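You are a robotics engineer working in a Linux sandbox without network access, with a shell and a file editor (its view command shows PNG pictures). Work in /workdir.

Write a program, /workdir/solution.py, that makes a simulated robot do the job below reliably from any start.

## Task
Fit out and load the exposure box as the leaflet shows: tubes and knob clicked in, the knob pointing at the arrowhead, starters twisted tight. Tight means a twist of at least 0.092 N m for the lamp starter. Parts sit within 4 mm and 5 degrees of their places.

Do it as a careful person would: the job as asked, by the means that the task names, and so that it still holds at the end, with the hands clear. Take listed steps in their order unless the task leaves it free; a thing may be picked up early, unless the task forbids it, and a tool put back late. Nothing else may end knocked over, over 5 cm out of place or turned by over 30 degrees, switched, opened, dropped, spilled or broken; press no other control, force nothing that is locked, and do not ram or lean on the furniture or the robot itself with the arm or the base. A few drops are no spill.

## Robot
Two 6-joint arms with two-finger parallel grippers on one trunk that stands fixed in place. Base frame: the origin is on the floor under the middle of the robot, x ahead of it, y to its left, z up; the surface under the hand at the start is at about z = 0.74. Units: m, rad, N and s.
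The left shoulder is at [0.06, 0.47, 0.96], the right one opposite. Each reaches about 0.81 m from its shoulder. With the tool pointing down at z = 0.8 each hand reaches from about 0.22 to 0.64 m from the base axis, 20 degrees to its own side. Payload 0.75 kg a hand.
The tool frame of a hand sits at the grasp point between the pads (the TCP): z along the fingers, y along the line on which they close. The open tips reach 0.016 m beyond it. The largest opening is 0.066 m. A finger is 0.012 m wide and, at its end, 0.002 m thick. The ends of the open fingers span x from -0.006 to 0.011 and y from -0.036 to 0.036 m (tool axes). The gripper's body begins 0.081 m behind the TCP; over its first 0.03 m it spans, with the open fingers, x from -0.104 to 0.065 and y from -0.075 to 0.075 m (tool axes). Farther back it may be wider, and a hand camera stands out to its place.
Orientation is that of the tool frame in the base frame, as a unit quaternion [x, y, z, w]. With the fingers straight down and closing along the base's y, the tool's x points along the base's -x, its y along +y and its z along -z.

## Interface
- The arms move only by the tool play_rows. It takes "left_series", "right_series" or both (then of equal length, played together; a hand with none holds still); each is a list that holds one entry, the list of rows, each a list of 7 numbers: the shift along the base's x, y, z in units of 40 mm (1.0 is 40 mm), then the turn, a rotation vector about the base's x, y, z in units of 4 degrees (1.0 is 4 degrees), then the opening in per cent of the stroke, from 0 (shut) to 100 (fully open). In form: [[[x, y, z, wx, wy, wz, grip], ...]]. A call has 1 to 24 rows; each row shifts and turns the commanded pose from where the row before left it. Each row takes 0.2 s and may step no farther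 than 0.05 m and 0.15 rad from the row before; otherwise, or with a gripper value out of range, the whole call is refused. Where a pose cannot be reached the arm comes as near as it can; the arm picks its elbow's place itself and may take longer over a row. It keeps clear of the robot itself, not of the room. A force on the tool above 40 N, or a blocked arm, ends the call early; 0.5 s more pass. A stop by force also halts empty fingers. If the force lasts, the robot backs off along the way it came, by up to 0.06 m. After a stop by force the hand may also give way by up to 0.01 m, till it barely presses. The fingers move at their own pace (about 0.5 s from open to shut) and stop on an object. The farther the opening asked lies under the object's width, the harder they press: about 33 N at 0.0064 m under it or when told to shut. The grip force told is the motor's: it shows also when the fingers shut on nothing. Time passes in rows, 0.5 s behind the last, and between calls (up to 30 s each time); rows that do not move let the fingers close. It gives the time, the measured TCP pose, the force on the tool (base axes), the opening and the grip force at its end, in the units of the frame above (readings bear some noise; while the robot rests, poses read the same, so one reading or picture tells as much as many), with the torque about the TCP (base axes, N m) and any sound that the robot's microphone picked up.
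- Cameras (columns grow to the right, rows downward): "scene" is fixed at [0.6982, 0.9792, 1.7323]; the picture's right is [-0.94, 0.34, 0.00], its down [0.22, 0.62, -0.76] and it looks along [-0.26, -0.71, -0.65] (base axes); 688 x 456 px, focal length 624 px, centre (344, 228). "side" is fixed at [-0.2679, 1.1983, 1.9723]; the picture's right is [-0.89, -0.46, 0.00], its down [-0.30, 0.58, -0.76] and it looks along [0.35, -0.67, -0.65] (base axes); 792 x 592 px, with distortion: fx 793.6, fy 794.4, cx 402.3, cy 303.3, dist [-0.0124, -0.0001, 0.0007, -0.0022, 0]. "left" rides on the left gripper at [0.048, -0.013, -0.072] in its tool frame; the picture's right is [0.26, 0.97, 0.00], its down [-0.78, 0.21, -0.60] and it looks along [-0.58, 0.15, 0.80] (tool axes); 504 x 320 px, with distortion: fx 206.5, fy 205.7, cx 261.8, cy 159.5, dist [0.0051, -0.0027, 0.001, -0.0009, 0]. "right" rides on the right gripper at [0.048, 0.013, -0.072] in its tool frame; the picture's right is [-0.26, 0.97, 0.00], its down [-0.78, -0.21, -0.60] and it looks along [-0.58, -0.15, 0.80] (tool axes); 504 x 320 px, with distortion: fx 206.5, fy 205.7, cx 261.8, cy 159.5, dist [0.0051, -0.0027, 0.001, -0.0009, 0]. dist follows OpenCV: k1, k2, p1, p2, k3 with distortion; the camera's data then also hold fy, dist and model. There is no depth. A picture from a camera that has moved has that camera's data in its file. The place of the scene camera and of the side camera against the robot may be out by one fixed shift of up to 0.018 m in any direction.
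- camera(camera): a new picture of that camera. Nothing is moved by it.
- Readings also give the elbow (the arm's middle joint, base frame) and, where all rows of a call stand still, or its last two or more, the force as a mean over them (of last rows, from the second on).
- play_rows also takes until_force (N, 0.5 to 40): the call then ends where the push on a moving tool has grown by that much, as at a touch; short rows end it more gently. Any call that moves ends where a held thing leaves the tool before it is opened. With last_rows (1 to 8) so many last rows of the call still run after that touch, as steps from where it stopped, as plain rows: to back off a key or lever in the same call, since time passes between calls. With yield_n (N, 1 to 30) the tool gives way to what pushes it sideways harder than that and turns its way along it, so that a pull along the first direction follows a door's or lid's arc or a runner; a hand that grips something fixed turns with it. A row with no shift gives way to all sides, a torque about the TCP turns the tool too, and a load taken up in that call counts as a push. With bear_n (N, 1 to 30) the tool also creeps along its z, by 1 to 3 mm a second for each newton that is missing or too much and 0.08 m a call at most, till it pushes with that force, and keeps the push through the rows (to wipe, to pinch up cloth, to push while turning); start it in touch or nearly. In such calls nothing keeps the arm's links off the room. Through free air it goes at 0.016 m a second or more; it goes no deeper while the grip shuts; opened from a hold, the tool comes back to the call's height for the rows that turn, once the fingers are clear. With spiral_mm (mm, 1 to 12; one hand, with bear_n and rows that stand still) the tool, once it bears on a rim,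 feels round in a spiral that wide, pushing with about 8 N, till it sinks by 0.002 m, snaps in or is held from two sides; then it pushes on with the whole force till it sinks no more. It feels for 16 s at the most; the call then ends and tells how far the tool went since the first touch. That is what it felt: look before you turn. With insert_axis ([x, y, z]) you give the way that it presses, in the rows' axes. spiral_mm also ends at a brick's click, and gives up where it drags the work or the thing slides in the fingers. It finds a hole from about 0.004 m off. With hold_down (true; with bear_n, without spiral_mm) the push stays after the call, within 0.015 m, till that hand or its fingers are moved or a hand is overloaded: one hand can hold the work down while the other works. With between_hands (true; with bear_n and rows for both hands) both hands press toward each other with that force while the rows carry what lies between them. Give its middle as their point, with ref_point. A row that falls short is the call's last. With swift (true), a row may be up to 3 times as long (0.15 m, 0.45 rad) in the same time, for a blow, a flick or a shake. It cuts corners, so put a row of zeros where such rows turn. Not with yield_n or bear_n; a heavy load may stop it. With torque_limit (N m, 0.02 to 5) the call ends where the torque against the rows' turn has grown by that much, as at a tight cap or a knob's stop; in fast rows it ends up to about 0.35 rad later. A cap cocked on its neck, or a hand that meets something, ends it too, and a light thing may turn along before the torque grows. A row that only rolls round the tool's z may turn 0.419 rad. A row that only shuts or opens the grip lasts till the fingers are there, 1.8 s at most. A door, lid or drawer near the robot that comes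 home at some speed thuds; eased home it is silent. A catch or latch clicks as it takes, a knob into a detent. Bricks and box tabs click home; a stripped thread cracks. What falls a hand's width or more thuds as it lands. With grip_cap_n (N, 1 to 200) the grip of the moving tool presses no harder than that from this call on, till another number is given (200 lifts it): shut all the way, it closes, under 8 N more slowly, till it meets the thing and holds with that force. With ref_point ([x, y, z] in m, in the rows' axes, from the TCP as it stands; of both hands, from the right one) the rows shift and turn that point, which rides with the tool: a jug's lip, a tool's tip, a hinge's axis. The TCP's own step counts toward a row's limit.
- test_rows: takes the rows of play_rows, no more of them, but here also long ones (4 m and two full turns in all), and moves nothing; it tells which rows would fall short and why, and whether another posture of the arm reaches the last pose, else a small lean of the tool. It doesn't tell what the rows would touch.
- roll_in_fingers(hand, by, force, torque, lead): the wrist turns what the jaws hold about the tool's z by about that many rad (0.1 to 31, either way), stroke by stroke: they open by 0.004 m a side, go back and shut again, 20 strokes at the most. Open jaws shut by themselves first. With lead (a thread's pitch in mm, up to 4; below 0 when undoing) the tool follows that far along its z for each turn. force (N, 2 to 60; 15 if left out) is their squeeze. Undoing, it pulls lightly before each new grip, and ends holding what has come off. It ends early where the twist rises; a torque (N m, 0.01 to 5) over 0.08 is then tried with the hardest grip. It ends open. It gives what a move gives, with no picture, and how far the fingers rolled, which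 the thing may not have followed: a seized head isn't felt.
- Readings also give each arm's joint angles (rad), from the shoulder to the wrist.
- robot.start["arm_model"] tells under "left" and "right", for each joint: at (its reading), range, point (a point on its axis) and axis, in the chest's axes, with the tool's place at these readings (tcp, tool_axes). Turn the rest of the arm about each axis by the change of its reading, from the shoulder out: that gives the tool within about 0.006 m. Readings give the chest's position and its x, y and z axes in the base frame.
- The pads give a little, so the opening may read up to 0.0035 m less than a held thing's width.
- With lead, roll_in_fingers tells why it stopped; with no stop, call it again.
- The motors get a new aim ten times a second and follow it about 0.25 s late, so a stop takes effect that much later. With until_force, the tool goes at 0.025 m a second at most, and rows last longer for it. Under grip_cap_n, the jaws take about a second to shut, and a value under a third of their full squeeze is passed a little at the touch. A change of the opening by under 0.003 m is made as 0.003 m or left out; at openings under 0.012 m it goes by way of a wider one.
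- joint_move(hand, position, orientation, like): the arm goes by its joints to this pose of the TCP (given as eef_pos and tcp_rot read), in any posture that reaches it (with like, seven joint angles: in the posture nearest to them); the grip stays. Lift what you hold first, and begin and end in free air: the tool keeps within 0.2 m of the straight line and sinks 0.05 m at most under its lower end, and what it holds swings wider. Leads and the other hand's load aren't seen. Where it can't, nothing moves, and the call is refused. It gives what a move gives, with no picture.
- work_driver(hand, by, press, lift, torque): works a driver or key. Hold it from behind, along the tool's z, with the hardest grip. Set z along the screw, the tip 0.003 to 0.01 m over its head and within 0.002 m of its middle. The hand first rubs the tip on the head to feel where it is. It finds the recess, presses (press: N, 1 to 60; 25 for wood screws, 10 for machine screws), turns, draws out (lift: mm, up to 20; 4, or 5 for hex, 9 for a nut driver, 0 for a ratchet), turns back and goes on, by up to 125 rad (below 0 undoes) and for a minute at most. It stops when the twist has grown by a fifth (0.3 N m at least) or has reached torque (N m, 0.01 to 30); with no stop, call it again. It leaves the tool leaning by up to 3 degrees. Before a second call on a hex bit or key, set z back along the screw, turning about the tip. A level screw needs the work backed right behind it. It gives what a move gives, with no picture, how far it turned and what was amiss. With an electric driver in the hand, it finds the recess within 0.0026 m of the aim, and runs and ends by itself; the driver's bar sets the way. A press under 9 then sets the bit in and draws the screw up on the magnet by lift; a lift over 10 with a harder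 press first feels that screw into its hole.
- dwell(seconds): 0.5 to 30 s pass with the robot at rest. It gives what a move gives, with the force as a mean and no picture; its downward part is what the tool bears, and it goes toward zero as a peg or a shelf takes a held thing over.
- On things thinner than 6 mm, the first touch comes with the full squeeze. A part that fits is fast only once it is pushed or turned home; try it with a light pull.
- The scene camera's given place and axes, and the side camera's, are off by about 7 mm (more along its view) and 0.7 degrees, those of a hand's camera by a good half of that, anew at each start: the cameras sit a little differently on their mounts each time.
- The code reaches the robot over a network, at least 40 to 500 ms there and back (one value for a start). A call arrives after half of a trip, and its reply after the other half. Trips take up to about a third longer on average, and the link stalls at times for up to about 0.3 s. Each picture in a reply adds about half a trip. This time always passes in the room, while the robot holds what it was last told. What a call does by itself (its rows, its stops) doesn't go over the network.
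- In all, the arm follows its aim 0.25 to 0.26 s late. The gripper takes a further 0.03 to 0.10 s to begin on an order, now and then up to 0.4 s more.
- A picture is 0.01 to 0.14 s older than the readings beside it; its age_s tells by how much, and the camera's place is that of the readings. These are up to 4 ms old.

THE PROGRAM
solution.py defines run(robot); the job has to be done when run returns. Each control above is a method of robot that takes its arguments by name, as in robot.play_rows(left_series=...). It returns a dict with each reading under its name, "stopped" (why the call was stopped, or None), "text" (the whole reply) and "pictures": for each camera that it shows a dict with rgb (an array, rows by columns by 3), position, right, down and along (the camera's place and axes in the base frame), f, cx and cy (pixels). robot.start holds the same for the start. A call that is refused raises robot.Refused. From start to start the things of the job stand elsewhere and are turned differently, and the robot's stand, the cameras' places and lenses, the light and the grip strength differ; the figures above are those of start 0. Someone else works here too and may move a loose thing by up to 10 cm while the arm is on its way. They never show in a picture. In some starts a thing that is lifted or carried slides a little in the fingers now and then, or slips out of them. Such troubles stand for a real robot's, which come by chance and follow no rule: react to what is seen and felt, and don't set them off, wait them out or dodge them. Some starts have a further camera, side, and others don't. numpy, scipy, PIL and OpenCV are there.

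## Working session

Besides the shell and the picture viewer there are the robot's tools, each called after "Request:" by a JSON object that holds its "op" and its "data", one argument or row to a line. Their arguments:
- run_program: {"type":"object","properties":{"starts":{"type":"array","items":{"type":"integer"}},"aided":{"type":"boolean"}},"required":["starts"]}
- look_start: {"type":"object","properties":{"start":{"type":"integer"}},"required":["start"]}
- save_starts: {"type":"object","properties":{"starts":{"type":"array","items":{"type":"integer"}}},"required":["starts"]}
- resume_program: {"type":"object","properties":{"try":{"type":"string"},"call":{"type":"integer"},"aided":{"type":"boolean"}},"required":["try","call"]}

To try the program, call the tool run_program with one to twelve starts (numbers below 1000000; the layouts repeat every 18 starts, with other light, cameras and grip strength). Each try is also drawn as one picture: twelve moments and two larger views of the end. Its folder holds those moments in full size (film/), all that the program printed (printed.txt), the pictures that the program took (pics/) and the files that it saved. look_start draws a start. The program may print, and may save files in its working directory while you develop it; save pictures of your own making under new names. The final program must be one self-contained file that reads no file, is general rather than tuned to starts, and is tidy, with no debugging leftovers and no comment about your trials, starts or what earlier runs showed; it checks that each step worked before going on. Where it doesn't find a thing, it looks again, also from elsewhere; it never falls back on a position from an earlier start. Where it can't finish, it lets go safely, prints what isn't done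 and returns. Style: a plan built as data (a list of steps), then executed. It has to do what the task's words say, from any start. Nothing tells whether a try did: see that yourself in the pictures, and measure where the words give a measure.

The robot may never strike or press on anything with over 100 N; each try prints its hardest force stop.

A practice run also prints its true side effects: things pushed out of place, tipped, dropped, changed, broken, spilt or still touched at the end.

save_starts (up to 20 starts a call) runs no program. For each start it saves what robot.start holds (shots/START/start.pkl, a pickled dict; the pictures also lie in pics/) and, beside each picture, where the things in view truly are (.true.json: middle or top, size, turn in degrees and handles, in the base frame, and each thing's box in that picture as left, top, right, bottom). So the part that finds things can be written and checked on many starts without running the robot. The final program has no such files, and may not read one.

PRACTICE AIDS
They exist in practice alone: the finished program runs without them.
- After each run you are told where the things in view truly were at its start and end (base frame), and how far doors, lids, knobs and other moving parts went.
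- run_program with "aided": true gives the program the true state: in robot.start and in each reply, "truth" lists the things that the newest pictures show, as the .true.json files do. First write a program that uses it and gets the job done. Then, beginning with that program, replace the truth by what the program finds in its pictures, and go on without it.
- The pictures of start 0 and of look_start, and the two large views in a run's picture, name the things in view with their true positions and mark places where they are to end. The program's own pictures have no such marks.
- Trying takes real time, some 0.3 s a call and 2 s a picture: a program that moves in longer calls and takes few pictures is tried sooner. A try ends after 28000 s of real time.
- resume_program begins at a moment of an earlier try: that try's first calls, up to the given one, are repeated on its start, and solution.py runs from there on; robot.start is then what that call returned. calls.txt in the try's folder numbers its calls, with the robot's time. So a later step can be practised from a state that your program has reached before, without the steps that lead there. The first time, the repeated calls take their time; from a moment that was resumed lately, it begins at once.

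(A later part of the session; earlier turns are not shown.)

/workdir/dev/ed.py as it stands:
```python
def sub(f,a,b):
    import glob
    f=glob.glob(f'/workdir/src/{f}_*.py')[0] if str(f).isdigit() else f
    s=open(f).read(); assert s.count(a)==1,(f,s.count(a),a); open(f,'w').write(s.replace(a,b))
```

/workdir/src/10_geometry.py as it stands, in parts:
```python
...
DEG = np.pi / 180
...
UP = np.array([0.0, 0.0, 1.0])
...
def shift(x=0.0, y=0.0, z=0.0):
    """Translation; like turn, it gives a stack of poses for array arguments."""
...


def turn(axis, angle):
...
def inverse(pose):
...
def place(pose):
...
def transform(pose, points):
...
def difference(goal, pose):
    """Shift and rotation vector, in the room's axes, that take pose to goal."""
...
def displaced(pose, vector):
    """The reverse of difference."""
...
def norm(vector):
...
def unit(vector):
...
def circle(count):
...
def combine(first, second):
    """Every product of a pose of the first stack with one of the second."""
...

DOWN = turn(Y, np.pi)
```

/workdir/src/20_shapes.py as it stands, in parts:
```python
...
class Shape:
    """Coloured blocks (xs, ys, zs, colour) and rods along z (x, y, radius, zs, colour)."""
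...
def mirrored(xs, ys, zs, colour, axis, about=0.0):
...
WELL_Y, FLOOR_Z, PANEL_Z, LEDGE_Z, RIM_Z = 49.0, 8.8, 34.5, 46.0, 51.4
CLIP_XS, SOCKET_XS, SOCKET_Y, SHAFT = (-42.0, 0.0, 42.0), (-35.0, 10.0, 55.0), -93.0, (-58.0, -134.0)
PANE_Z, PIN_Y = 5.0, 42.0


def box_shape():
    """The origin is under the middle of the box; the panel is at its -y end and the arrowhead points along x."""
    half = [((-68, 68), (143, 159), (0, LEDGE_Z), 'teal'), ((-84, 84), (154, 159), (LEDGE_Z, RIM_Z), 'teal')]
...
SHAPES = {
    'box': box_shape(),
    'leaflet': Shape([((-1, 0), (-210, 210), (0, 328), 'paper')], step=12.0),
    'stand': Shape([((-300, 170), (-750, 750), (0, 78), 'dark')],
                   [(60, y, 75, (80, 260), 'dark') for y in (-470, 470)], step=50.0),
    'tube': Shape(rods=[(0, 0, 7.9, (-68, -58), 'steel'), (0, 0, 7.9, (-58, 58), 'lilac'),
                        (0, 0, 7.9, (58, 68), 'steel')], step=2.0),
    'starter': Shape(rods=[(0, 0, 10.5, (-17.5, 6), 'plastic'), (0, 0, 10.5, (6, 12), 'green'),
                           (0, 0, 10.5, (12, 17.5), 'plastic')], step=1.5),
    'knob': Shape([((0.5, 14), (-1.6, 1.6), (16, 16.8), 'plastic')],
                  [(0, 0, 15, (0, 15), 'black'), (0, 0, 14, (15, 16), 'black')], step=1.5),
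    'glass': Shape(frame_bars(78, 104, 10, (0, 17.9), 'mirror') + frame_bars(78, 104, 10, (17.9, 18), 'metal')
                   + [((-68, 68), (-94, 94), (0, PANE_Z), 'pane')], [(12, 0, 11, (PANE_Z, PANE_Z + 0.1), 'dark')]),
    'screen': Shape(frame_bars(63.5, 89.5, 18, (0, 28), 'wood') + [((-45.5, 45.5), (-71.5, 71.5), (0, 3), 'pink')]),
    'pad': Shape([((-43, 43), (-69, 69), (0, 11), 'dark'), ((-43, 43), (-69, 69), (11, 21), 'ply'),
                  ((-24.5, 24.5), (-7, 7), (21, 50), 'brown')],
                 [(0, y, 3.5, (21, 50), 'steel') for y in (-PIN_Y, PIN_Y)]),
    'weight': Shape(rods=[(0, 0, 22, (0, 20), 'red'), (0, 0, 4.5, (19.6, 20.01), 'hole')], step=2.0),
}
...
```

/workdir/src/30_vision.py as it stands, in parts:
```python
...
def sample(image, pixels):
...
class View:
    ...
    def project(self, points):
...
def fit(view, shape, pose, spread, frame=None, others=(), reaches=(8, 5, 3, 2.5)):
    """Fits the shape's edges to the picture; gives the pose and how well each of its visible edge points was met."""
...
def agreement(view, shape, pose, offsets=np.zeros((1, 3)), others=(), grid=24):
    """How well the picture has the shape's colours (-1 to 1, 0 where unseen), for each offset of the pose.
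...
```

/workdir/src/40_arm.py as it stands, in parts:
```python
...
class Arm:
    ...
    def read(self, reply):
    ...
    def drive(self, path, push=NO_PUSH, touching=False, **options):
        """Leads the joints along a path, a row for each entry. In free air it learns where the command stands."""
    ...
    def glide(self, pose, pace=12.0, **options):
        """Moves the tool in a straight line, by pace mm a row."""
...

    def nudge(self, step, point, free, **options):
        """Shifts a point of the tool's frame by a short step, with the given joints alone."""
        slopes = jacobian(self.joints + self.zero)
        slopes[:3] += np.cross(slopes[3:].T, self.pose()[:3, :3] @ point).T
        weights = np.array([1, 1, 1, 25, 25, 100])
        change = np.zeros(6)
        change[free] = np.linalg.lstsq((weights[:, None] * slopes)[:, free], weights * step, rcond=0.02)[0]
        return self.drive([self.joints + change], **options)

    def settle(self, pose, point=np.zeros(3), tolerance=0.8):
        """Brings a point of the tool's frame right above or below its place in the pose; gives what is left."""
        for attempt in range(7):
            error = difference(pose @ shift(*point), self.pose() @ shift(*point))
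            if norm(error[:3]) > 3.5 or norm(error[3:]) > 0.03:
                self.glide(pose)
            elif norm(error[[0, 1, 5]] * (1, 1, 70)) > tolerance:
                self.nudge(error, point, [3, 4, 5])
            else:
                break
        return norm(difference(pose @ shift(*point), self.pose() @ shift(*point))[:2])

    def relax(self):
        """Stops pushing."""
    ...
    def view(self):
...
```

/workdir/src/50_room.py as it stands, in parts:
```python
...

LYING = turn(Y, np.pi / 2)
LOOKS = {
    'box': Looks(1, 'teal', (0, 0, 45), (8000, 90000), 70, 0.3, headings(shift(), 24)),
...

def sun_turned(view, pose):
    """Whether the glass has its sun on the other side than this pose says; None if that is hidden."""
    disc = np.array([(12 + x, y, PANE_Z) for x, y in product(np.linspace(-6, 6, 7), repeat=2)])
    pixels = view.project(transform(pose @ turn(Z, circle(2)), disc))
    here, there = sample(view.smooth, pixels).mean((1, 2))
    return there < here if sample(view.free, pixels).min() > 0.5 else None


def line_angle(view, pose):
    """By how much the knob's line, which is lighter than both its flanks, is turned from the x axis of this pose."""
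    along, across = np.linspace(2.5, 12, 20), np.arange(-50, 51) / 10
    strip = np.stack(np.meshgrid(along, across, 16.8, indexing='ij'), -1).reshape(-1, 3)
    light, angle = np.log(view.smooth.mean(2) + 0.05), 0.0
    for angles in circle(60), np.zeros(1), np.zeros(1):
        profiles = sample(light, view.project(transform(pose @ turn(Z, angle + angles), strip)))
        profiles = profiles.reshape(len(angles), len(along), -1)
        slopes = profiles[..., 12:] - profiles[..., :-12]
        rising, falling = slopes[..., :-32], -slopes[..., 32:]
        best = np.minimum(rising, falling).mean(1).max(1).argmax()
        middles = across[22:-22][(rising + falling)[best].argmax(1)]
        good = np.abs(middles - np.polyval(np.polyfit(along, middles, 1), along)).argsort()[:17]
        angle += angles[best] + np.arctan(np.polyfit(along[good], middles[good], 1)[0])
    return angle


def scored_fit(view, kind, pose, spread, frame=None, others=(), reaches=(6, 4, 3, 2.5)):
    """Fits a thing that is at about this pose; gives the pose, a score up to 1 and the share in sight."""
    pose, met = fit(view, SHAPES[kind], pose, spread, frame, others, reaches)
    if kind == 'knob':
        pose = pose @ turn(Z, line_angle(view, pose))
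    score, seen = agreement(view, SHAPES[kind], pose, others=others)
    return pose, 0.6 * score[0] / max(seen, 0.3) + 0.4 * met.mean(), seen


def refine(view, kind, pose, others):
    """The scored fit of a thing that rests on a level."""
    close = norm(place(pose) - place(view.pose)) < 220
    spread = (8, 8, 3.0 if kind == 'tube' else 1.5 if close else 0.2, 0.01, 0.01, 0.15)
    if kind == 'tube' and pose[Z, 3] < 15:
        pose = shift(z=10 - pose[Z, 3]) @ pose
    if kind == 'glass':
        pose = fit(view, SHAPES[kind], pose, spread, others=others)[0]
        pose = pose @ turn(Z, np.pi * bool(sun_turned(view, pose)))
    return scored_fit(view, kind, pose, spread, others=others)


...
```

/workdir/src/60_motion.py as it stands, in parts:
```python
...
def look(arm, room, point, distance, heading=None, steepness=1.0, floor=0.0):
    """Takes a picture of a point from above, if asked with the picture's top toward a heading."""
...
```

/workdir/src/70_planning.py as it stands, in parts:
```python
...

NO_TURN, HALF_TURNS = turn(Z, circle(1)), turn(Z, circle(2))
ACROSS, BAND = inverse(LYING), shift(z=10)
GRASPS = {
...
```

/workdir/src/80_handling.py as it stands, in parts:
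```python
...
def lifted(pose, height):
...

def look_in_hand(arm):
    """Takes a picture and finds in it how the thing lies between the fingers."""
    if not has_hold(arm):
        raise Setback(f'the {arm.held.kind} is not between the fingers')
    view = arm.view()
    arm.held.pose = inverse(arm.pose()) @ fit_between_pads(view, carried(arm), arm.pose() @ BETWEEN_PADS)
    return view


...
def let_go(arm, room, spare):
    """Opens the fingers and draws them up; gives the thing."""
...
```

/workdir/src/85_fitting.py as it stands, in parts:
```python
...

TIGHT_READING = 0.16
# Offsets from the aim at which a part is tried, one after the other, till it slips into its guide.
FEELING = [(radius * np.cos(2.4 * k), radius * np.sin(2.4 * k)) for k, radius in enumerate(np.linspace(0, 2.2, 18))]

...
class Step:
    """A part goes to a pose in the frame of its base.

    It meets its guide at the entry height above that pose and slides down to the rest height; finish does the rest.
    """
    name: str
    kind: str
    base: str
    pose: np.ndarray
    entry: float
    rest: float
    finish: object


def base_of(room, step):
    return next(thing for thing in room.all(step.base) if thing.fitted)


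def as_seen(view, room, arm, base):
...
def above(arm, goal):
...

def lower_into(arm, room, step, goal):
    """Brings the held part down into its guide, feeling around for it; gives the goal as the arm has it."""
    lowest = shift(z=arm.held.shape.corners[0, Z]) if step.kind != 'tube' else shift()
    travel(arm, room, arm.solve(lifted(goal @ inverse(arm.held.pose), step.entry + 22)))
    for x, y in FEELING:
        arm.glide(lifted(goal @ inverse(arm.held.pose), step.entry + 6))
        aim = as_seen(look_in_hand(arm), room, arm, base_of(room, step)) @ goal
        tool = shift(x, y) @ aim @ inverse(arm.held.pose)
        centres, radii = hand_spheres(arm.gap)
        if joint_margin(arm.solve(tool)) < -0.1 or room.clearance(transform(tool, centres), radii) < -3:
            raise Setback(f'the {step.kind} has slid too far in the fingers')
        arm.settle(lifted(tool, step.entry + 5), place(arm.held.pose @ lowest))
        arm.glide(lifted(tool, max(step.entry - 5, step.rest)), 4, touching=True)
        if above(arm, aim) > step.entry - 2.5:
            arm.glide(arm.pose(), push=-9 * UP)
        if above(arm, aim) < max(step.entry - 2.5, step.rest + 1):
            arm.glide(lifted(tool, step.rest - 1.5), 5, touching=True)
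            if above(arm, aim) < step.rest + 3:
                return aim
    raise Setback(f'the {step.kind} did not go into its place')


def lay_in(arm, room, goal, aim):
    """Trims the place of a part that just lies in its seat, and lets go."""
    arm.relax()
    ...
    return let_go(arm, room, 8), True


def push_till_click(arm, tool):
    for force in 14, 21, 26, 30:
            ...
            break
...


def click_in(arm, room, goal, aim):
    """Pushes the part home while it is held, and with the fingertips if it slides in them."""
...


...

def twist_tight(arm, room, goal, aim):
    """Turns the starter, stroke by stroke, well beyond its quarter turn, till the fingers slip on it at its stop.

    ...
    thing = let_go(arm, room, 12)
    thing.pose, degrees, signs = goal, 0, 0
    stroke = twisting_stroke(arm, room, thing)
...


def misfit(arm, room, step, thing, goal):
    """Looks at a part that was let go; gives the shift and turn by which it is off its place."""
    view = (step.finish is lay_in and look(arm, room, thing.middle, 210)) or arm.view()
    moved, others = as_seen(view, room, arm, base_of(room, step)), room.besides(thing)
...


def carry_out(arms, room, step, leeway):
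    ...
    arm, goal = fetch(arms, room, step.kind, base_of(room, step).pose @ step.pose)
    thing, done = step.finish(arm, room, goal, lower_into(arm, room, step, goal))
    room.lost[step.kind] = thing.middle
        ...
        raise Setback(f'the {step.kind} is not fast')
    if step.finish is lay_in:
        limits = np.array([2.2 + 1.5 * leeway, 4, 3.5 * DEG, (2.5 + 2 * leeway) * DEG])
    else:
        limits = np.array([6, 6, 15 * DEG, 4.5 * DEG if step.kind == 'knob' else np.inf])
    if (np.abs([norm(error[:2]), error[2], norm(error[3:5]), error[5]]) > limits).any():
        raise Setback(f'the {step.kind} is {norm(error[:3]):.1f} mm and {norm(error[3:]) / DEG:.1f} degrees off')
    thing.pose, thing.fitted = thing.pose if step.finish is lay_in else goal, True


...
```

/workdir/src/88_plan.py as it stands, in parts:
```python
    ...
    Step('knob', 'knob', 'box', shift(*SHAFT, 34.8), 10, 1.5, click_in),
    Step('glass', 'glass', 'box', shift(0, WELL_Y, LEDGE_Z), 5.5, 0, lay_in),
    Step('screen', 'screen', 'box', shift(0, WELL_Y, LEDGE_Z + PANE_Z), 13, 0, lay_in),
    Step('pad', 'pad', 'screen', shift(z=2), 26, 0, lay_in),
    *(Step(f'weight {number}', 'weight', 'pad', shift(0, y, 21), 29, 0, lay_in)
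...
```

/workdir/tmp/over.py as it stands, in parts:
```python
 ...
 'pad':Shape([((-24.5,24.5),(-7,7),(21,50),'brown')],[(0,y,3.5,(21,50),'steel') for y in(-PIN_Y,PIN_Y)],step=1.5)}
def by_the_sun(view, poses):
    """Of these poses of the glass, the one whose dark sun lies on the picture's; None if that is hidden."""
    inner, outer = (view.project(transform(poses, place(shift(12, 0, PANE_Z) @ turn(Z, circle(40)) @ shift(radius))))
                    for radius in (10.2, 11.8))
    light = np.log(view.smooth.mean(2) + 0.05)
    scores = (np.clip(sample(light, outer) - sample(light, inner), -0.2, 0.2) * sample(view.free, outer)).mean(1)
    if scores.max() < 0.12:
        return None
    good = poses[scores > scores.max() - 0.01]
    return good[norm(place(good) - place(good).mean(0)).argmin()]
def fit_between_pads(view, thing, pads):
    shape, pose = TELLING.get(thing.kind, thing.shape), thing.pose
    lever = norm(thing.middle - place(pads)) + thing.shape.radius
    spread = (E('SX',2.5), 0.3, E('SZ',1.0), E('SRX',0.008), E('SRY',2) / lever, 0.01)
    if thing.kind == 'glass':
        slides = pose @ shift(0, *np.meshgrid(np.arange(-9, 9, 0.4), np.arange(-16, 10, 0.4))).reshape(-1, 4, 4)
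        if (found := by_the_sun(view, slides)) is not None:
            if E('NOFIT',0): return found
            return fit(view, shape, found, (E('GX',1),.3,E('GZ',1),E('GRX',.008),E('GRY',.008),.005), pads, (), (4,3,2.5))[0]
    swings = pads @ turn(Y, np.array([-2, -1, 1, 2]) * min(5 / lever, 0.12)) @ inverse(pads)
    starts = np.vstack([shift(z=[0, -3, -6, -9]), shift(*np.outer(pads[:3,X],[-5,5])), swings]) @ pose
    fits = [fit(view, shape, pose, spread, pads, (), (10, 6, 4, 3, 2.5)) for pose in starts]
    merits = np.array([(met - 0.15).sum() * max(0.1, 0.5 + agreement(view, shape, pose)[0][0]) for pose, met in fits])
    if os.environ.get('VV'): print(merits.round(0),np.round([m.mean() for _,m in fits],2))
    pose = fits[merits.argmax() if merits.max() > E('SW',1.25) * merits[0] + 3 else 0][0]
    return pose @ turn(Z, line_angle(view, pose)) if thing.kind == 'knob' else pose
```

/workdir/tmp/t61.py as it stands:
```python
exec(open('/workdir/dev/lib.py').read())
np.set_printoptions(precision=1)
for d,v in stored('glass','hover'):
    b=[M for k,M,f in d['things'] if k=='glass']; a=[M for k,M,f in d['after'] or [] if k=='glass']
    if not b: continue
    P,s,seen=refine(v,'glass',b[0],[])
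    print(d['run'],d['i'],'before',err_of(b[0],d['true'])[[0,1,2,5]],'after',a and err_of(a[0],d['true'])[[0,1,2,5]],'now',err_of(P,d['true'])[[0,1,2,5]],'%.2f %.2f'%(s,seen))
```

View /workdir/tmp/a.png

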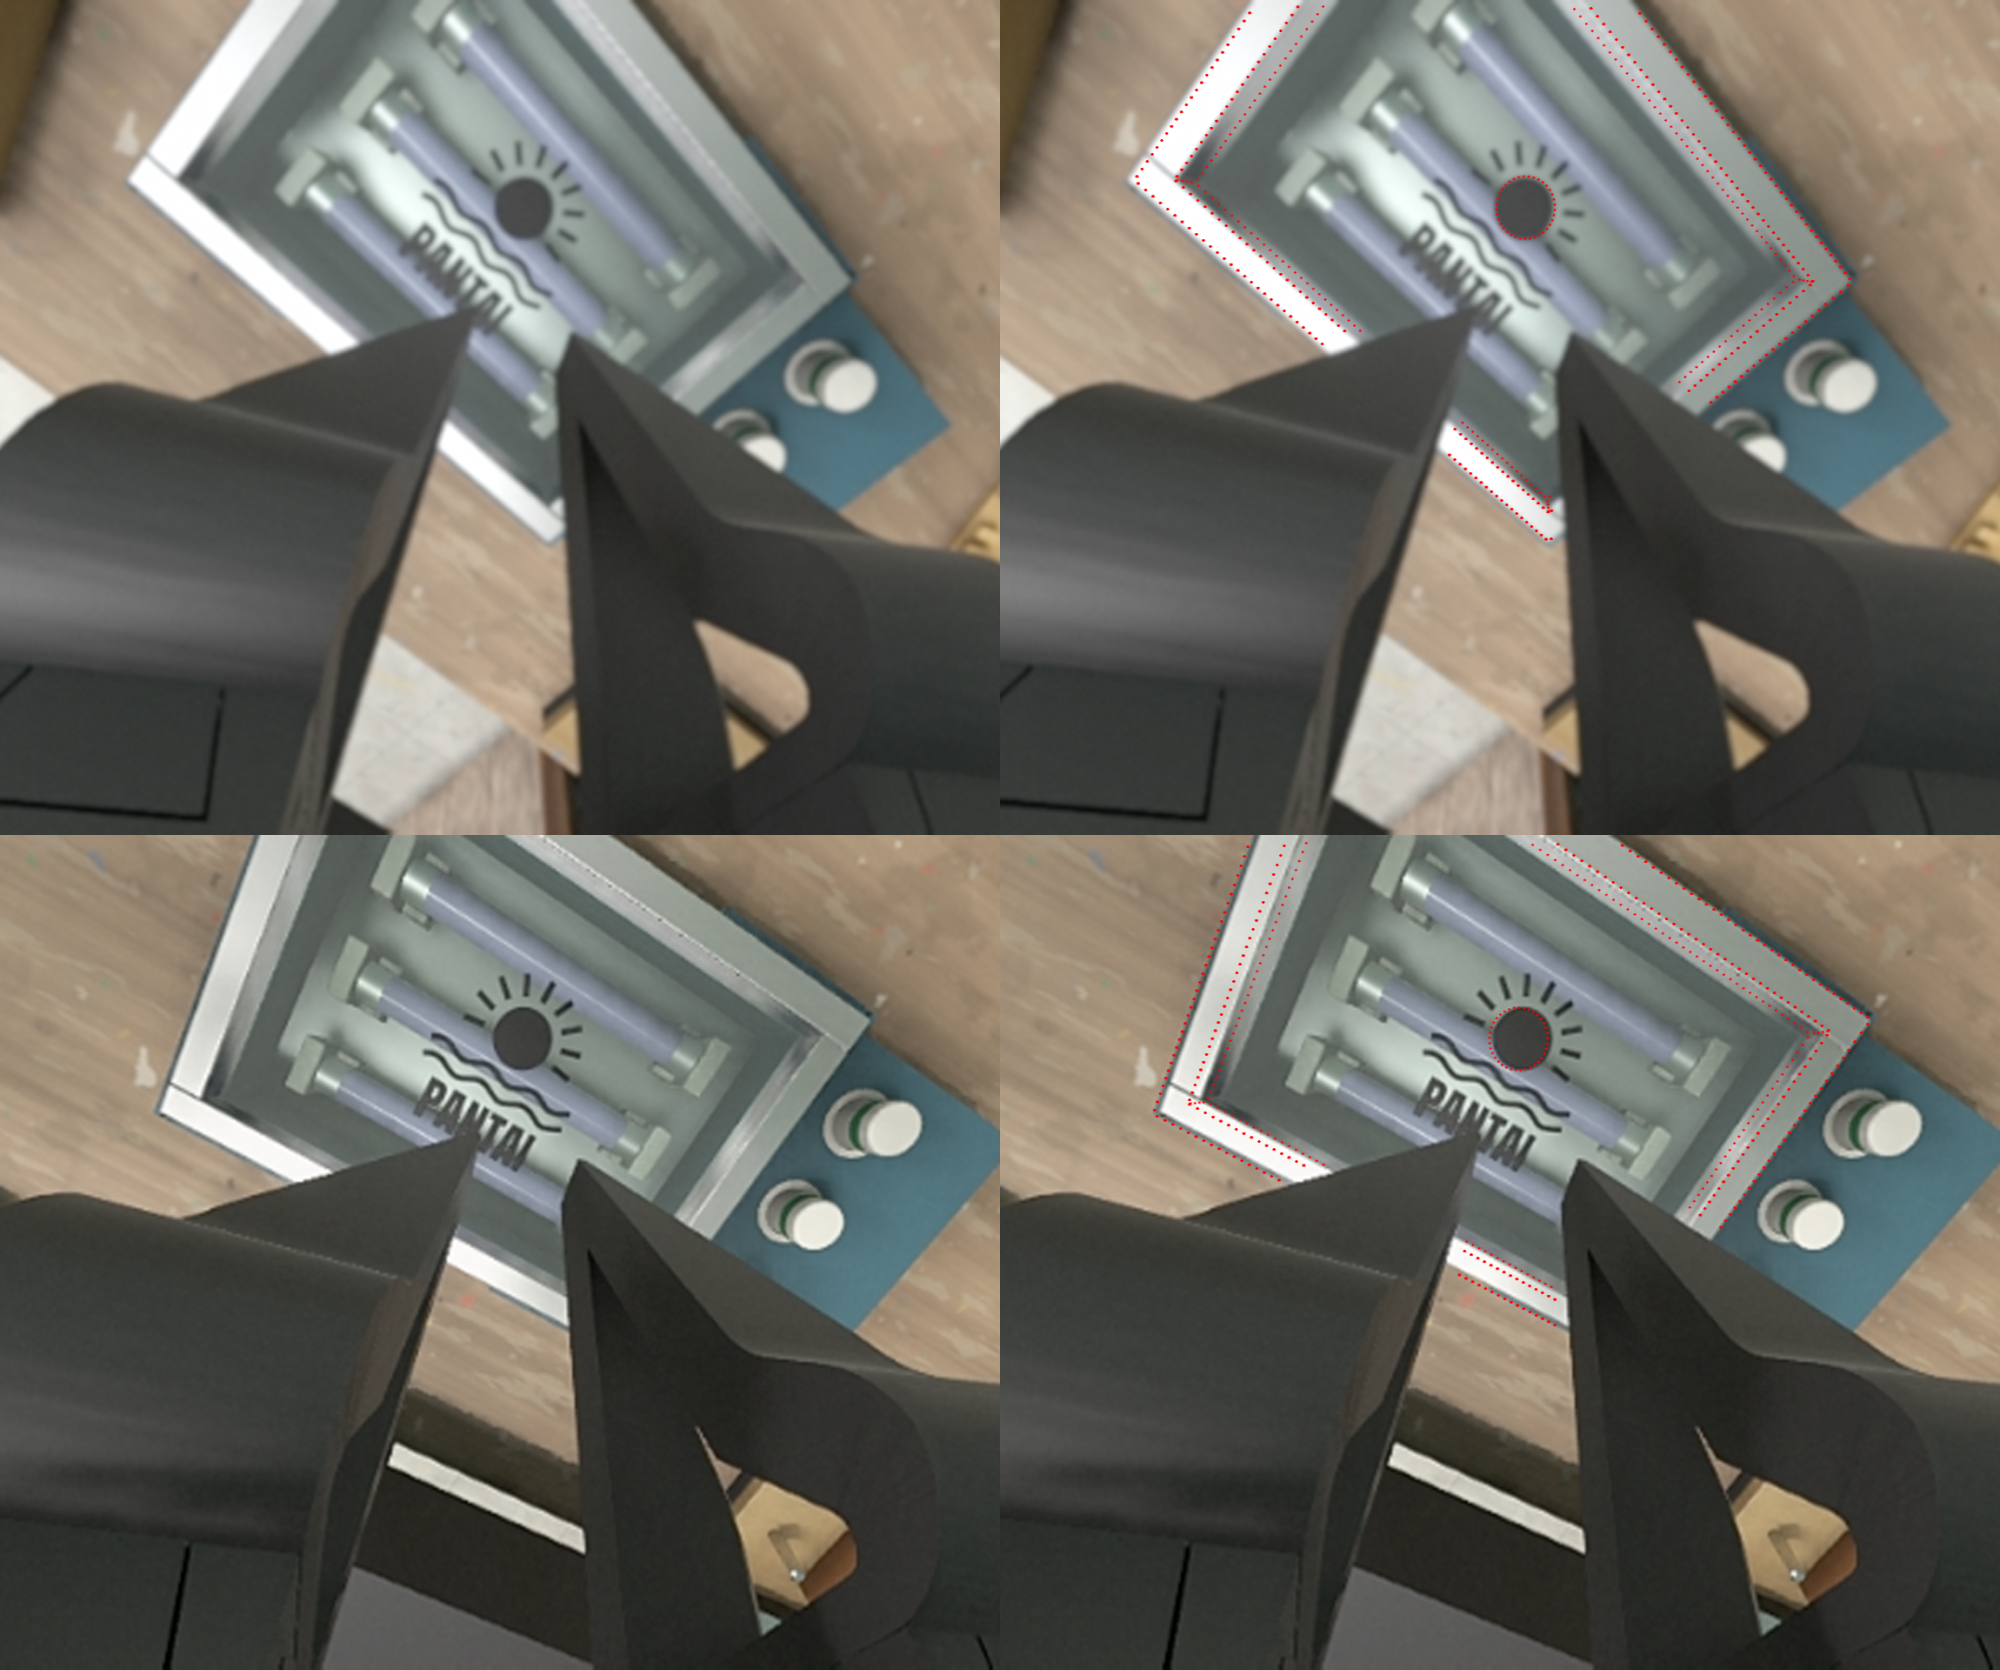

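```bash
cd /workdir && cp -r src tmp/src_ctx2 && python - <<'E'
exec(open('dev/ed.py').read())
# shapes
sub(20,"""PANE_Z, PIN_Y = 5.0, 42.0
""","""PANE_Z, PIN_Y = 5.0, 42.0
SUN, SUN_RADIUS = (12.0, 0.0, PANE_Z), 11.0
PAD_HANDLE = ((-24.5, 24.5), (-7, 7), (21, 50), 'brown')
PAD_PINS = [(0, y, 3.5, (21, 50), 'steel') for y in (-PIN_Y, PIN_Y)]
""")
sub(20,"""                   + [((-68, 68), (-94, 94), (0, PANE_Z), 'pane')], [(12, 0, 11, (PANE_Z, PANE_Z + 0.1), 'dark')]),""",
"""                   + [((-68, 68), (-94, 94), (0, PANE_Z), 'pane')],
                   [(*SUN[:2], SUN_RADIUS, (PANE_Z, PANE_Z + 0.1), 'dark')]),""")
sub(20,"""    'pad': Shape([((-43, 43), (-69, 69), (0, 11), 'dark'), ((-43, 43), (-69, 69), (11, 21), 'ply'),
                  ((-24.5, 24.5), (-7, 7), (21, 50), 'brown')],
                 [(0, y, 3.5, (21, 50), 'steel') for y in (-PIN_Y, PIN_Y)]),
""","""    'pad': Shape([((-43, 43), (-69, 69), (0, 11), 'dark'), ((-43, 43), (-69, 69), (11, 21), 'ply'), PAD_HANDLE],
                 PAD_PINS),
""")
sub(20,"""step=2.0),
}

""","""step=2.0),
}
# What is fitted of a held thing whose other edges are easily mistaken for mirror images or for what lies behind it.
LANDMARKS = {
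    'glass': Shape(mirrored((68, 78), (-104, 104), (17.9, 18), 'metal', X),
                   [(*SUN[:2], SUN_RADIUS, (PANE_Z, PANE_Z + 0.1), 'black')], step=1.5),
    'pad': Shape([PAD_HANDLE], PAD_PINS, step=1.5),
}

""")
# room
sub(50,"""    disc = np.array([(12 + x, y, PANE_Z) for x, y in product(np.linspace(-6, 6, 7), repeat=2)])
""","""    disc = np.array([(x, y, 0) for x, y in product(np.linspace(-6, 6, 7), repeat=2)]) + SUN
""")
sub(50,'''def line_angle(''','''def by_the_sun(view, poses):
    """Of these poses of the glass, the one whose sun lies on the dark disc in the picture; None if none does."""
    inner, outer = (view.project(transform(poses, SUN + place(turn(Z, circle(40)) @ shift(SUN_RADIUS + margin))))
                    for margin in (-0.8, 0.8))
    light = np.log(view.smooth.mean(2) + 0.05)
    scores = (np.clip(sample(light, outer) - sample(light, inner), -0.2, 0.2) * sample(view.free, outer)).mean(1)
    good = poses[scores > scores.max() - 0.01]
    return good[norm(place(good) - place(good).mean(0)).argmin()] if scores.max() > 0.12 else None


def line_angle(''')
sub(50,"""    pose, met = fit(view, SHAPES[kind], pose, spread, frame, others, reaches)
    if kind == 'knob':
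""","""    pose, met = fit(view, SHAPES[kind], pose, spread, frame, others, reaches)
    if kind == 'glass':
        pose = pose @ turn(Z, np.pi * bool(sun_turned(view, pose)))
        pose, met = fit(view, SHAPES[kind], pose, spread, frame, others, reaches[1:])
    if kind == 'knob':
""")
sub(50,'''def refine(view, kind, pose, others):
    """The scored fit of a thing that rests on a level."""
    close = norm(place(pose) - place(view.pose)) < 220
    spread = (8, 8, 3.0 if kind == 'tube' else 1.5 if close else 0.2, 0.01, 0.01, 0.15)
    if kind == 'tube' and pose[Z, 3] < 15:
        pose = shift(z=10 - pose[Z, 3]) @ pose
    if kind == 'glass':
        pose = fit(view, SHAPES[kind], pose, spread, others=others)[0]
        pose = pose @ turn(Z, np.pi * bool(sun_turned(view, pose)))
    return scored_fit(view, kind, pose, spread, others=others)
''','''def on_the_table(kind, pose):
    """The pose laid flat on the table, if it is near that. A tube may as well lie on its low rest."""
    axis = pose[:3, Z]
    flat = UP * np.sign(axis[Z]) if abs(axis[Z]) > 0.7 else unit(axis * (1, 1, 0))
    level = displaced(pose, np.r_[0, 0, 0, np.cross(axis, flat)])
    bottom = transform(level, SHAPES[kind].points)[:, Z].min()
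    return shift(z=2.3 * (kind == 'tube') - bottom) @ level if bottom < FLOOR_Z - 1.5 else pose


def refine(view, kind, pose, others):
    """The scored fit of a thing that rests on a level."""
    close = norm(place(pose) - place(view.pose)) < 220
    spread = (8, 8, 3.0 if kind == 'tube' else 1.5 if close else 0.2, 0.007, 0.007, 0.15)
    return scored_fit(view, kind, on_the_table(kind, pose), spread, others=others)
''')
# arm
sub(40,'''    def settle(self, pose, point=np.zeros(3), tolerance=0.8):
        """Brings a point of the tool's frame right above or below its place in the pose; gives what is left."""
        for attempt in range(7):
            error = difference(pose @ shift(*point), self.pose() @ shift(*point))
            if norm(error[:3]) > 3.5 or norm(error[3:]) > 0.03:
                self.glide(pose)
            elif norm(error[[0, 1, 5]] * (1, 1, 70)) > tolerance:
                self.nudge(error, point, [3, 4, 5])
            else:
                break
        return norm(difference(pose @ shift(*point), self.pose() @ shift(*point))[:2])
''','''    def settle(self, pose, point=np.zeros(3), tolerance=0.8):
        """Brings a point of the tool's frame to its place in the pose, or right above it if it rests on something."""
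        for attempt in range(6):
            error = difference(pose @ shift(*point), self.pose() @ shift(*point))
            if attempt and error[Z] < 0:
                pose, error[Z] = shift(z=-error[Z]) @ pose, 0
            if norm(error[:3]) > 3.5 or norm(error[3:]) > 0.03:
                self.glide(pose)
            elif norm(error[[0, 1, 5]] * (1, 1, 70)) > tolerance:
                self.nudge(error * (1, 1, 0, 1, 1, 1), point)
            else:
                break
''')
sub(40,'''    def nudge(self, step, point, free, **options):
        """Shifts a point of the tool's frame by a short step, with the given joints alone."""
''','''    def nudge(self, step, point):
        """Shifts a point of the tool's frame by a short step, with the wrist's joints alone."""
''')
sub(40,'''        change = np.zeros(6)
        change[free] = np.linalg.lstsq((weights[:, None] * slopes)[:, free], weights * step, rcond=0.02)[0]
        return self.drive([self.joints + change], **options)
''','''        change = np.linalg.lstsq(weights[:, None] * slopes[:, 3:], weights * step, rcond=0.02)[0]
        self.drive([self.joints + np.r_[0, 0, 0, change]])
''')
# handling
s=open('src/80_handling.py').read(); a=s.index('def fit_between_pads'); b=s.index('def look_in_hand')
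open('src/80_handling.py','w').write(s[:a]+'''def fit_between_pads(view, thing, pads):
    """The pose of a held thing, which may have slid or swung between the pads."""
    shape = LANDMARKS.get(thing.kind, thing.shape)
    if thing.kind == 'glass':
        slides = shift(0, *np.meshgrid(np.arange(-9, 9, 0.4), np.arange(-16, 10, 0.4)))
        if (pose := by_the_sun(view, combine(thing.pose, slides))) is not None:
            return fit(view, shape, pose, (1.5, 0.3, 2, 0.025, 0.02, 0.005), pads, (), (4, 3, 2.5))[0]
    lever = norm(thing.middle - place(pads)) + thing.shape.radius
    swings = pads @ turn(Y, np.array([-2, -1, 1, 2]) * min(5 / lever, 0.12)) @ inverse(pads)
    starts = np.vstack([shift(z=[0, -3, -6, -9]), shift(*np.outer(pads[:3, X], [-5, 5])), swings]) @ thing.pose
    fits = [fit(view, shape, pose, (2.5, 0.3, 1, 0.008, 2 / lever, 0.01), pads, (), (10, 6, 4, 3, 2.5))
            for pose in starts]
    merits = np.array([(met - 0.15).sum() * max(0.1, 0.5 + agreement(view, shape, pose)[0][0]) for pose, met in fits])
    pose = fits[merits.argmax() if merits.max() > 1.3 * merits[0] + 3 else 0][0]
    return pose @ turn(Z, line_angle(view, pose)) if thing.kind == 'knob' else pose


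'''+s[b:])
# fitting
sub(85,"""    finish: object

""","""    finish: object

    @property
    def fastened(self):
        return self.finish in (click_in, twist_tight)

""")
sub(85,"""        arm.glide(lifted(tool, max(step.entry - 5, step.rest)), 4, touching=True)
        if above(arm, aim) > step.entry - 2.5:
            arm.glide(arm.pose(), push=-9 * UP)
        if above(arm, aim) < max(step.entry - 2.5, step.rest + 1):
            arm.glide(lifted(tool, step.rest - 1.5), 5, touching=True)
            if above(arm, aim) < step.rest + 3:
                return aim
""","""        if step.finish is rub_in or sinks_in(arm, step, aim, tool):
            return aim
""")
sub(85,'''def lower_into(''','''def sinks_in(arm, step, aim, tool):
    """Lowers the held part by stages for as long as it follows; tells whether it got well into its guide."""
    halfway = (step.entry + step.rest) / 2
    for height in np.unique(np.maximum(step.entry - np.array([5, 12, np.inf]), step.rest - 1.5))[::-1]:
        arm.glide(lifted(tool, height), 4, touching=True)
        if above(arm, aim) > max(height + 2.5, halfway):
            arm.glide(arm.pose(), push=-9 * UP)
        if above(arm, aim) > height + 2.5:
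            break
    return above(arm, aim) < halfway


def lower_into(''')
s=open('src/85_fitting.py').read(); a=s.index('def lay_in'); b=s.index('def push_till_click')
open('src/85_fitting.py','w').write(s[:a]+'''def lay_in(arm, room, aim):
    """Lets go of a part that its guide holds in place."""
    arm.relax()
    return let_go(arm, room, 8), True


def centre_in(arm, room, aim):
    """Eases a part that has play in its seat off the bottom, centres it and lets go."""
    arm.glide(lifted(arm.pose(), 2), touching=True)
    arm.settle(lifted(aim, above(arm, aim)) @ inverse(arm.held.pose), place(arm.held.pose), 0.7)
    return let_go(arm, room, 8), True


def rub_in(arm, room, aim):
    """Lowers a part into a seat too shallow to be felt and moves it around, so that it drops off the rim."""
    tool = lifted(aim, -1) @ inverse(arm.held.pose)
    arm.glide(tool, 4, touching=True)
    for way in place(turn(Z, circle(4) + np.pi / 4) @ aim @ shift(x=1) - turn(Z, circle(4) + np.pi / 4) @ aim):
        arm.glide(shift(*RUB_REACH * way) @ tool, 2, push=RUB_PUSH * way)
    arm.glide(tool, 2, touching=True)
    return lay_in(arm, room, aim)


'''+s[b:])
sub(85,"""    for way in place(turn(Z, circle(4) + np.pi / 4) @ aim @ shift(x=1) - turn(Z, circle(4) + np.pi / 4) @ aim):""",
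"""    for way in np.array([(1, 1, 0), (-1, -1, 0), (1, -1, 0), (-1, 1, 0)]) @ aim[:3, :3].T:""")
sub(85,"TIGHT_READING = 0.16\n","TIGHT_READING = 0.16\nRUB_REACH, RUB_PUSH = 2.0, 2.0\n")
sub(85,"def click_in(arm, room, goal, aim):","def click_in(arm, room, aim):")
sub(85,"def twist_tight(arm, room, goal, aim):","def twist_tight(arm, room, aim):")
sub(85,"thing.pose, degrees, signs = goal, 0, 0","thing.pose, degrees, signs = aim, 0, 0")
sub(85,"step.finish(arm, room, goal, lower_into","step.finish(arm, room, lower_into")
sub(85,"view = (step.finish is lay_in and look(","view = (not step.fastened and look(")
sub(85,"""    if step.finish is lay_in:
        limits = np.array([2.2 + 1.5 * leeway, 4, 3.5 * DEG, (2.5 + 2 * leeway) * DEG])
    else:
        limits = np.array([6, 6, 15 * DEG, 4.5 * DEG if step.kind == 'knob' else np.inf])
""","""    if step.fastened:
        limits = np.array([6, 6, 15 * DEG, 4.5 * DEG if step.kind == 'knob' else np.inf])
    else:
        limits = np.array([2.2 + 1.5 * leeway, 4, 3.5 * DEG, (2.5 + 2 * leeway) * DEG])
""")
sub(85,"thing.pose, thing.fitted = thing.pose if step.finish is lay_in else goal, True","thing.pose, thing.fitted = goal if step.fastened else thing.pose, True")
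sub(88,"5.5, 0, lay_in)","5.5, 0, rub_in)")
sub(88,"13, 0, lay_in)","13, 0, centre_in)")
sub(88,"26, 0, lay_in)","26, 0, centre_in)")
E
rm tmp/over.py; grep -n "settle(\|nudge(" src/*; python tmp/t61.py | tail -25; cat tmp/t24.py
```

```text
src/40_arm.py:101:    def nudge(self, step, point):
src/40_arm.py:109:    def settle(self, pose, point=np.zeros(3), tolerance=0.8):
src/40_arm.py:118:                self.nudge(error * (1, 1, 0, 1, 1, 1), point)
src/80_handling.py:79:    arm.settle(lifted(tool, 24), tolerance=1.3)
src/85_fitting.py:68:        arm.settle(lifted(tool, step.entry + 5), place(arm.held.pose @ lowest))
src/85_fitting.py:83:    arm.settle(lifted(aim, above(arm, aim)) @ inverse(arm.held.pose), place(arm.held.pose), 0.7)
src/85_fitting.py:114:        arm.settle(lifted(tool, 10), tips)
src/85_fitting.py:146:        arm.settle(lifted(tools[0], 22), place(BETWEEN_PADS), 1.0)
017_start0 363 before [ 3.2 10.6 -5.  -0.1] after [ 3.2 10.6 -5.  -0.1] now [ 0.3 10.4 -0.7 -0.3] 0.21 0.34
017_start0 372 before [-0.3  9.2 -5.   0.9] after [-0.3  9.2 -5.   0.9] now [-0.6  0.8  1.7  0.5] 0.47 0.19
017_start0 380 before [-3.6  7.7 -5.   0.9] after [-3.6  7.7 -5.   0.9] now [-1.2  8.5 -0.1  0.3] 0.15 0.30
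017_start0 387 before [-4.9  5.8 -5.   0.9] after [-4.9  5.8 -5.   0.9] now [-1.9  7.1  0.3  0.8] 0.30 0.20
017_start3 332 before [-2.4 -0.4  0.4  0.2] after [-2.4 -0.4  0.4  0.2] now [ 0.8 -0.6  0.7  0.4] 0.55 0.26
017_start8 361 before [ 2.6 -0.2  0.9  0.5] after [ 2.6 -0.2  0.9  0.5] now [ 1.4 -1.4  1.1  0.5] 0.41 0.40
018_start18 480 before [13.8  5.   0.2  0.8] after [] now [13.6 10.9  0.5  1.2] 0.20 0.36
018_start24 511 before [-2.1  0.2 -0.1  0. ] after [-0.4  0.4  0.   0. ] now [-0.4  0.4  0.   0. ] 0.52 0.61
018_start29 434 before [-1.1 -0.6 -0.5 -0. ] after [-1.1 -2.8 -0.5 -0. ] now [-1.4 -1.9  1.1 -0. ] 0.49 0.24
018_start29 519 before [-1.  -1.5  6.1 -1. ] after [-1.   7.4  5.3 -0.4] now [-0.3 -1.3 -0.1 -0.4] 0.53 0.24
018_start29 521 before [-1.   7.4  5.3 -0.4] after [-0.2 -0.9  0.6 -0.4] now [ 0.   6.9 -0.3 -0.5] 0.41 0.25
018_start29 523 before [-0.2 -0.9  0.6 -0.4] after [-0.8 -1.6  1.  -0.4] now [-0.8 -1.7  0.8 -0.4] 0.52 0.24
018_start29 623 before [-2.3 -2.3  7.6  0.6] after [-1.8 10.6  8.7 -0.5] now [-1.8 -1.9  8.5 -0.5] 0.30 0.24
018_start29 625 before [-1.8 10.6  8.7 -0.5] after [-3.  14.5 10.8 -0.4] now [-2.7 12.1  9.1 -0.4] 0.41 0.25
018_start29 627 before [-3.  14.5 10.8 -0.4] after [-1.6 15.  11.7 -0.2] now [-1.5 14.9 11.4 -0.3] 0.43 0.27
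018_start29 635 before [-1.6 15.  11.7 -0.2] after [] now [ 1.6 16.5 13.4 -0.3] 0.17 0.56
018_start29 640 before [ 0.5 -1.  -0.3 -0.5] after [ 0.3 -2.1 -0.  -0.4] now [ 0.  -1.7  1.2 -0.3] 0.50 0.27
018_start29 727 before [-2.2 -3.   5.5  1.6] after [-0.4 -1.   1.8  0.4] now [-0.3 -1.6  0.9  0.4] 0.55 0.25
018_start30 397 before [ 0.3 -0.9 -0.1 -0. ] after [ 0.9 -0.  -0.6 -0.8] now [ 0.1  0.  -0.1 -0.2] 0.43 0.42
018_start34 456 before [0.8 1.2 0.1 0. ] after [ 0.3  1.3  0.9 -0. ] now [ 0.3  1.3  0.9 -0. ] 0.41 0.42
020_start38 386 before [-0.2 -1.4 -0.4  0.3] after [ 0.6 -0.4 -2.4  0.2] now [ 0.6 -0.4 -2.3  0.2] 0.36 0.66
020_start49 435 before [-2.2 -0.8  0.5 -0.1] after [-0.1 -5.6  0.2  0.2] now [-1.4 -2.8  0.6 -0.1] 0.44 0.26
020_start49 582 before [-2.6 -1.   0.2  1.2] after [-0.2 -1.7  2.9  0.6] now [-0.9 -2.9  0.1  0.3] 0.46 0.25
020_start49 700 before [-2.5 -2.8  2.9 -1.4] after [-0.6 -3.1  1.  -0.3] now [-1.  -2.2  1.4 -1. ] 0.49 0.26
020_start53 308 before [-1.   0.3 -0.   0. ] after [ 2.5 -1.3 -2.3  0. ] now [ 0.9  0.7 -0.7 -0.1] 0.23 0.45
# replay the survey of logged runs with the present code
exec(open('/workdir/dev/lib.py').read())
from multiprocessing import Pool
def job(run):
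    log=load(run); t0=time.time()
    class R: start=log[0][2]
    arms=[Arm(R,'left'),Arm(R,'right')]; A={a.side:a for a in arms}; room=Room(); V=[]; T={}
    for i,e in enumerate(log):
        t=e[3]
        if t.get('step','survey')!='survey': break
        for x in e[2].get('truth',[]): T[x['name'],tuple(np.round(x['centre'],2))]=true_pose(x)
        if e[0]!='camera' or 'look_for' in t['stack']: continue
        a=A[t['side']]; v=replay_view(a,run,log,i); V.append((a,v))
        if not room.all('box'):
            P=find_box(v)
            if P is None: continue
            room.things.append(Thing('box',P,True))
        sight_box(arms,a,room,v)
    W=room.box.pose@inverse([M for k,M in T.values() if k=='box'][0])
    P=find_leaflet(reposed(V),room.box); room.things.append(Thing('leaflet',P,True))
    for v in reposed(V)[::-1]: room.update(v)
    o=f'{run} {time.time()-t0:.0f}s n={[len(a.sightings) for a in arms]} missing {room.missing()} '
    for x in room.things:
        c=[W@M for k,M in T.values() if k==x.kind]
        if c and x.kind!='box':
            M=min(c,key=lambda M:norm(place(M)-place(x.pose))); d=difference(x.pose,M)
            o+=x.kind[:3]+'(%.0f,%.0f,%.0f'%tuple(d[:3])+(f';{d[5]/DEG:.0f}' if x.kind in('glass','knob') else '')+') '
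    return o
print(*Pool(2).map(job,sys.argv[1:]),sep='\n')
```

```bash
cd /workdir && python - <<'E'
exec(open('dev/ed.py').read())
s=open('src/50_room.py').read(); a=s.index('def sun_turned'); b=s.index('def by_the_sun')
open('src/50_room.py','w').write(s[:a]+s[b:])
sub(50,"""        pose = pose @ turn(Z, np.pi * bool(sun_turned(view, pose)))
        pose, met = fit(view, SHAPES[kind], pose, spread, frame, others, reaches[1:])
""","""        slides = shift(*np.meshgrid(np.arange(-10, 10, 0.5), np.arange(-20, 20, 0.5)))
        if (found := by_the_sun(view, combine(pose @ HALF_TURNS, slides))) is not None:
            pose, met = fit(view, SHAPES[kind], found, spread, frame, others, reaches[-2:])
""")
sub(70,"NO_TURN, HALF_TURNS = turn(Z, circle(1)), turn(Z, circle(2))\n","")
sub(10,"DOWN = turn(Y, np.pi)","DOWN, LYING = turn(Y, np.pi), turn(Y, np.pi / 2)\nNO_TURN, HALF_TURNS = turn(Z, circle(1)), turn(Z, circle(2))")
sub(50,"LYING = turn(Y, np.pi / 2)\n","")
sub(80,"np.arange(-9, 9, 0.4), np.arange(-16, 10, 0.4)","np.arange(-14, 14, 0.4), np.arange(-16, 10, 0.4)")
E
python tmp/t61.py | cut -c1-200| sed 's/after.*now/now/' ; python tmp/t63.py glass 1 | head -3; time python tmp/t24.py 020_start38 020_start49 020_start53 018_start24 018_start18 018_start20
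```

```text
017_start0 356 before [ 5.8 14.2 -5.  -0.1] now [-1.8  1.2  0.9  0.1] 0.53 0.22
017_start0 363 before [ 3.2 10.6 -5.  -0.1] now [ 0.2 -1.8 -0.6 -0.3] 0.39 0.41
017_start0 372 before [-0.3  9.2 -5.   0.9] now [-0.5  0.7  1.9  0.5] 0.47 0.19
017_start0 380 before [-3.6  7.7 -5.   0.9] now [0.3 0.2 0.8 0.3] 0.47 0.35
017_start0 387 before [-4.9  5.8 -5.   0.9] now [-1.8 -0.9  0.5  0.6] 0.30 0.19
017_start3 332 before [-2.4 -0.4  0.4  0.2] now [-0.2 -0.6 -0.   0.1] 0.48 0.26
017_start8 361 before [ 2.6 -0.2  0.9  0.5] now [ 1.1 -1.1  1.4 -0.1] 0.43 0.40
018_start18 480 before [13.8  5.   0.2  0.8] now [ 6.5  3.5 -0.1  0.5] 0.13 0.32
018_start24 511 before [-2.1  0.2 -0.1  0. ] now [-0.4  0.4  0.   0. ] 0.52 0.61
018_start29 434 before [-1.1 -0.6 -0.5 -0. ] now [-1.4 -1.8  1.1 -0. ] 0.49 0.24
018_start29 519 before [-1.  -1.5  6.1 -1. ] now [-0.3 -1.3 -0.1 -0.4] 0.53 0.24
018_start29 521 before [-1.   7.4  5.3 -0.4] now [-0.1 -1.3 -0.1 -0.4] 0.54 0.28
018_start29 523 before [-0.2 -0.9  0.6 -0.4] now [-0.8 -1.7  0.8 -0.4] 0.52 0.24
018_start29 623 before [-2.3 -2.3  7.6  0.6] now [ 1.7  1.   7.7 -0.5] 0.27 0.25
018_start29 625 before [-1.8 10.6  8.7 -0.5] now [ 1.3  1.9  8.5 -0.4] 0.29 0.27
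018_start29 627 before [-3.  14.5 10.8 -0.4] now [ 3.3  4.8 10.9 -0.2] 0.25 0.27
018_start29 635 before [-1.6 15.  11.7 -0.2] now [ 5.7 -2.7 12.1 -1. ] 0.23 0.45
018_start29 640 before [ 0.5 -1.  -0.3 -0.5] now [ 0.  -1.7  1.2 -0.3] 0.50 0.27
018_start29 727 before [-2.2 -3.   5.5  1.6] now [-0.3 -1.7  0.9  0.4] 0.55 0.25
018_start30 397 before [ 0.3 -0.9 -0.1 -0. ] now [ 0.1  0.  -0.1 -0.2] 0.43 0.42
018_start34 456 before [0.8 1.2 0.1 0. ] now [ 0.3  1.3  0.9 -0. ] 0.41 0.42
020_start38 386 before [-0.2 -1.4 -0.4  0.3] now [ 0.3  0.7 -1.6  0.2] 0.36 0.60
020_start49 435 before [-2.2 -0.8  0.5 -0.1] now [-1.4 -2.8  0.6 -0.1] 0.44 0.26
020_start49 582 before [-2.6 -1.   0.2  1.2] now [-0.9 -2.2  0.3  0.3] 0.46 0.25
020_start49 700 before [-2.5 -2.8  2.9 -1.4] now [-1.7 -3.   0.8 -0.6] 0.45 0.26
020_start53 308 before [-1.   0.3 -0.   0. ] now [ 0.9  0.7 -0.7 -0.1] 0.23 0.45
glass 17
   none   med [-0.3  0.1 -0.  -0.2] sd [0.5 0.6 1.7 1.1] max [1.  1.3 4.4 2.8] bad 1
   down4  med [-0.3  0.1 -0.  -0.4] sd [0.6 0.7 1.8 1.1] max [1.4 1.4 4.4 2.8] bad 1
020_start38 24s n=[9, 10] missing [] lea(-8,-1,0) scr(-1,1,-0) gla(-1,1,-0;0) tub(0,-1,-1) tub(-1,-1,0) tub(-0,-1,0) sta(-0,-1,0) sta(-3,1,-1) sta(-3,1,0) wei(-4,2,-0) pad(-4,2,-0) wei(-3,-0,0) kno(-3,0,0;-1) 
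020_start49 25s n=[11, 10] missing [] lea(-7,6,0) sta(0,0,0) scr(0,-0,-0) gla(2,-0,0;-0) tub(0,0,-0) tub(2,-1,-4) sta(1,-0,0) sta(0,-1,0) wei(0,-0,0) kno(-0,-1,0;2) pad(0,0,-0) wei(0,0,0) tub(0,0,-0) 
020_start53 24s n=[8, 11] missing [] lea(-6,2,0) scr(0,-0,-0) gla(1,-0,-0;0) tub(-1,-1,-1) sta(-2,0,0) sta(-0,1,-1) tub(-0,-1,-0) kno(0,-0,1;0) wei(0,0,0) wei(-1,-1,-0) tub(0,-2,1) sta(0,-0,0) pad(-2,1,-0) 
018_start24 24s n=[9, 11] missing [] lea(-8,7,0) sta(0,-0,0) wei(-1,1,0) scr(-0,-1,-0) gla(1,2,-0;0) tub(0,-0,-0) sta(-0,1,0) sta(1,-0,0) pad(-1,-1,-0) tub(-0,-1,-0) kno(-0,1,1;1) wei(1,-0,-0) tub(0,0,1) 
018_start18 21s n=[2, 11] missing [] lea(-3,-7,0) scr(3,3,-0) gla(8,-1,0;-0) sta(-2,-2,-1) sta(-2,1,-1) sta(-0,1,0) pad(-3,1,0) kno(-0,-1,0;-2) wei(-1,1,0) wei(-1,-1,0) tub(-1,1,1) tub(-0,1,0) tub(-1,-1,1) 
018_start20 24s n=[8, 10] missing [] lea(-8,-1,0) sta(1,-2,0) scr(1,1,-0) gla(1,1,-0;0) tub(0,-1,-0) tub(-1,-1,-1) tub(-0,-1,-1) sta(-0,1,-0) sta(-2,1,1) wei(-2,-1,-0) wei(-1,-1,0) pad(-1,-0,-0) kno(-0,-1,0;-2) 
real	1m12.523s
user	2m18.791s
sys	0m1.975s
```

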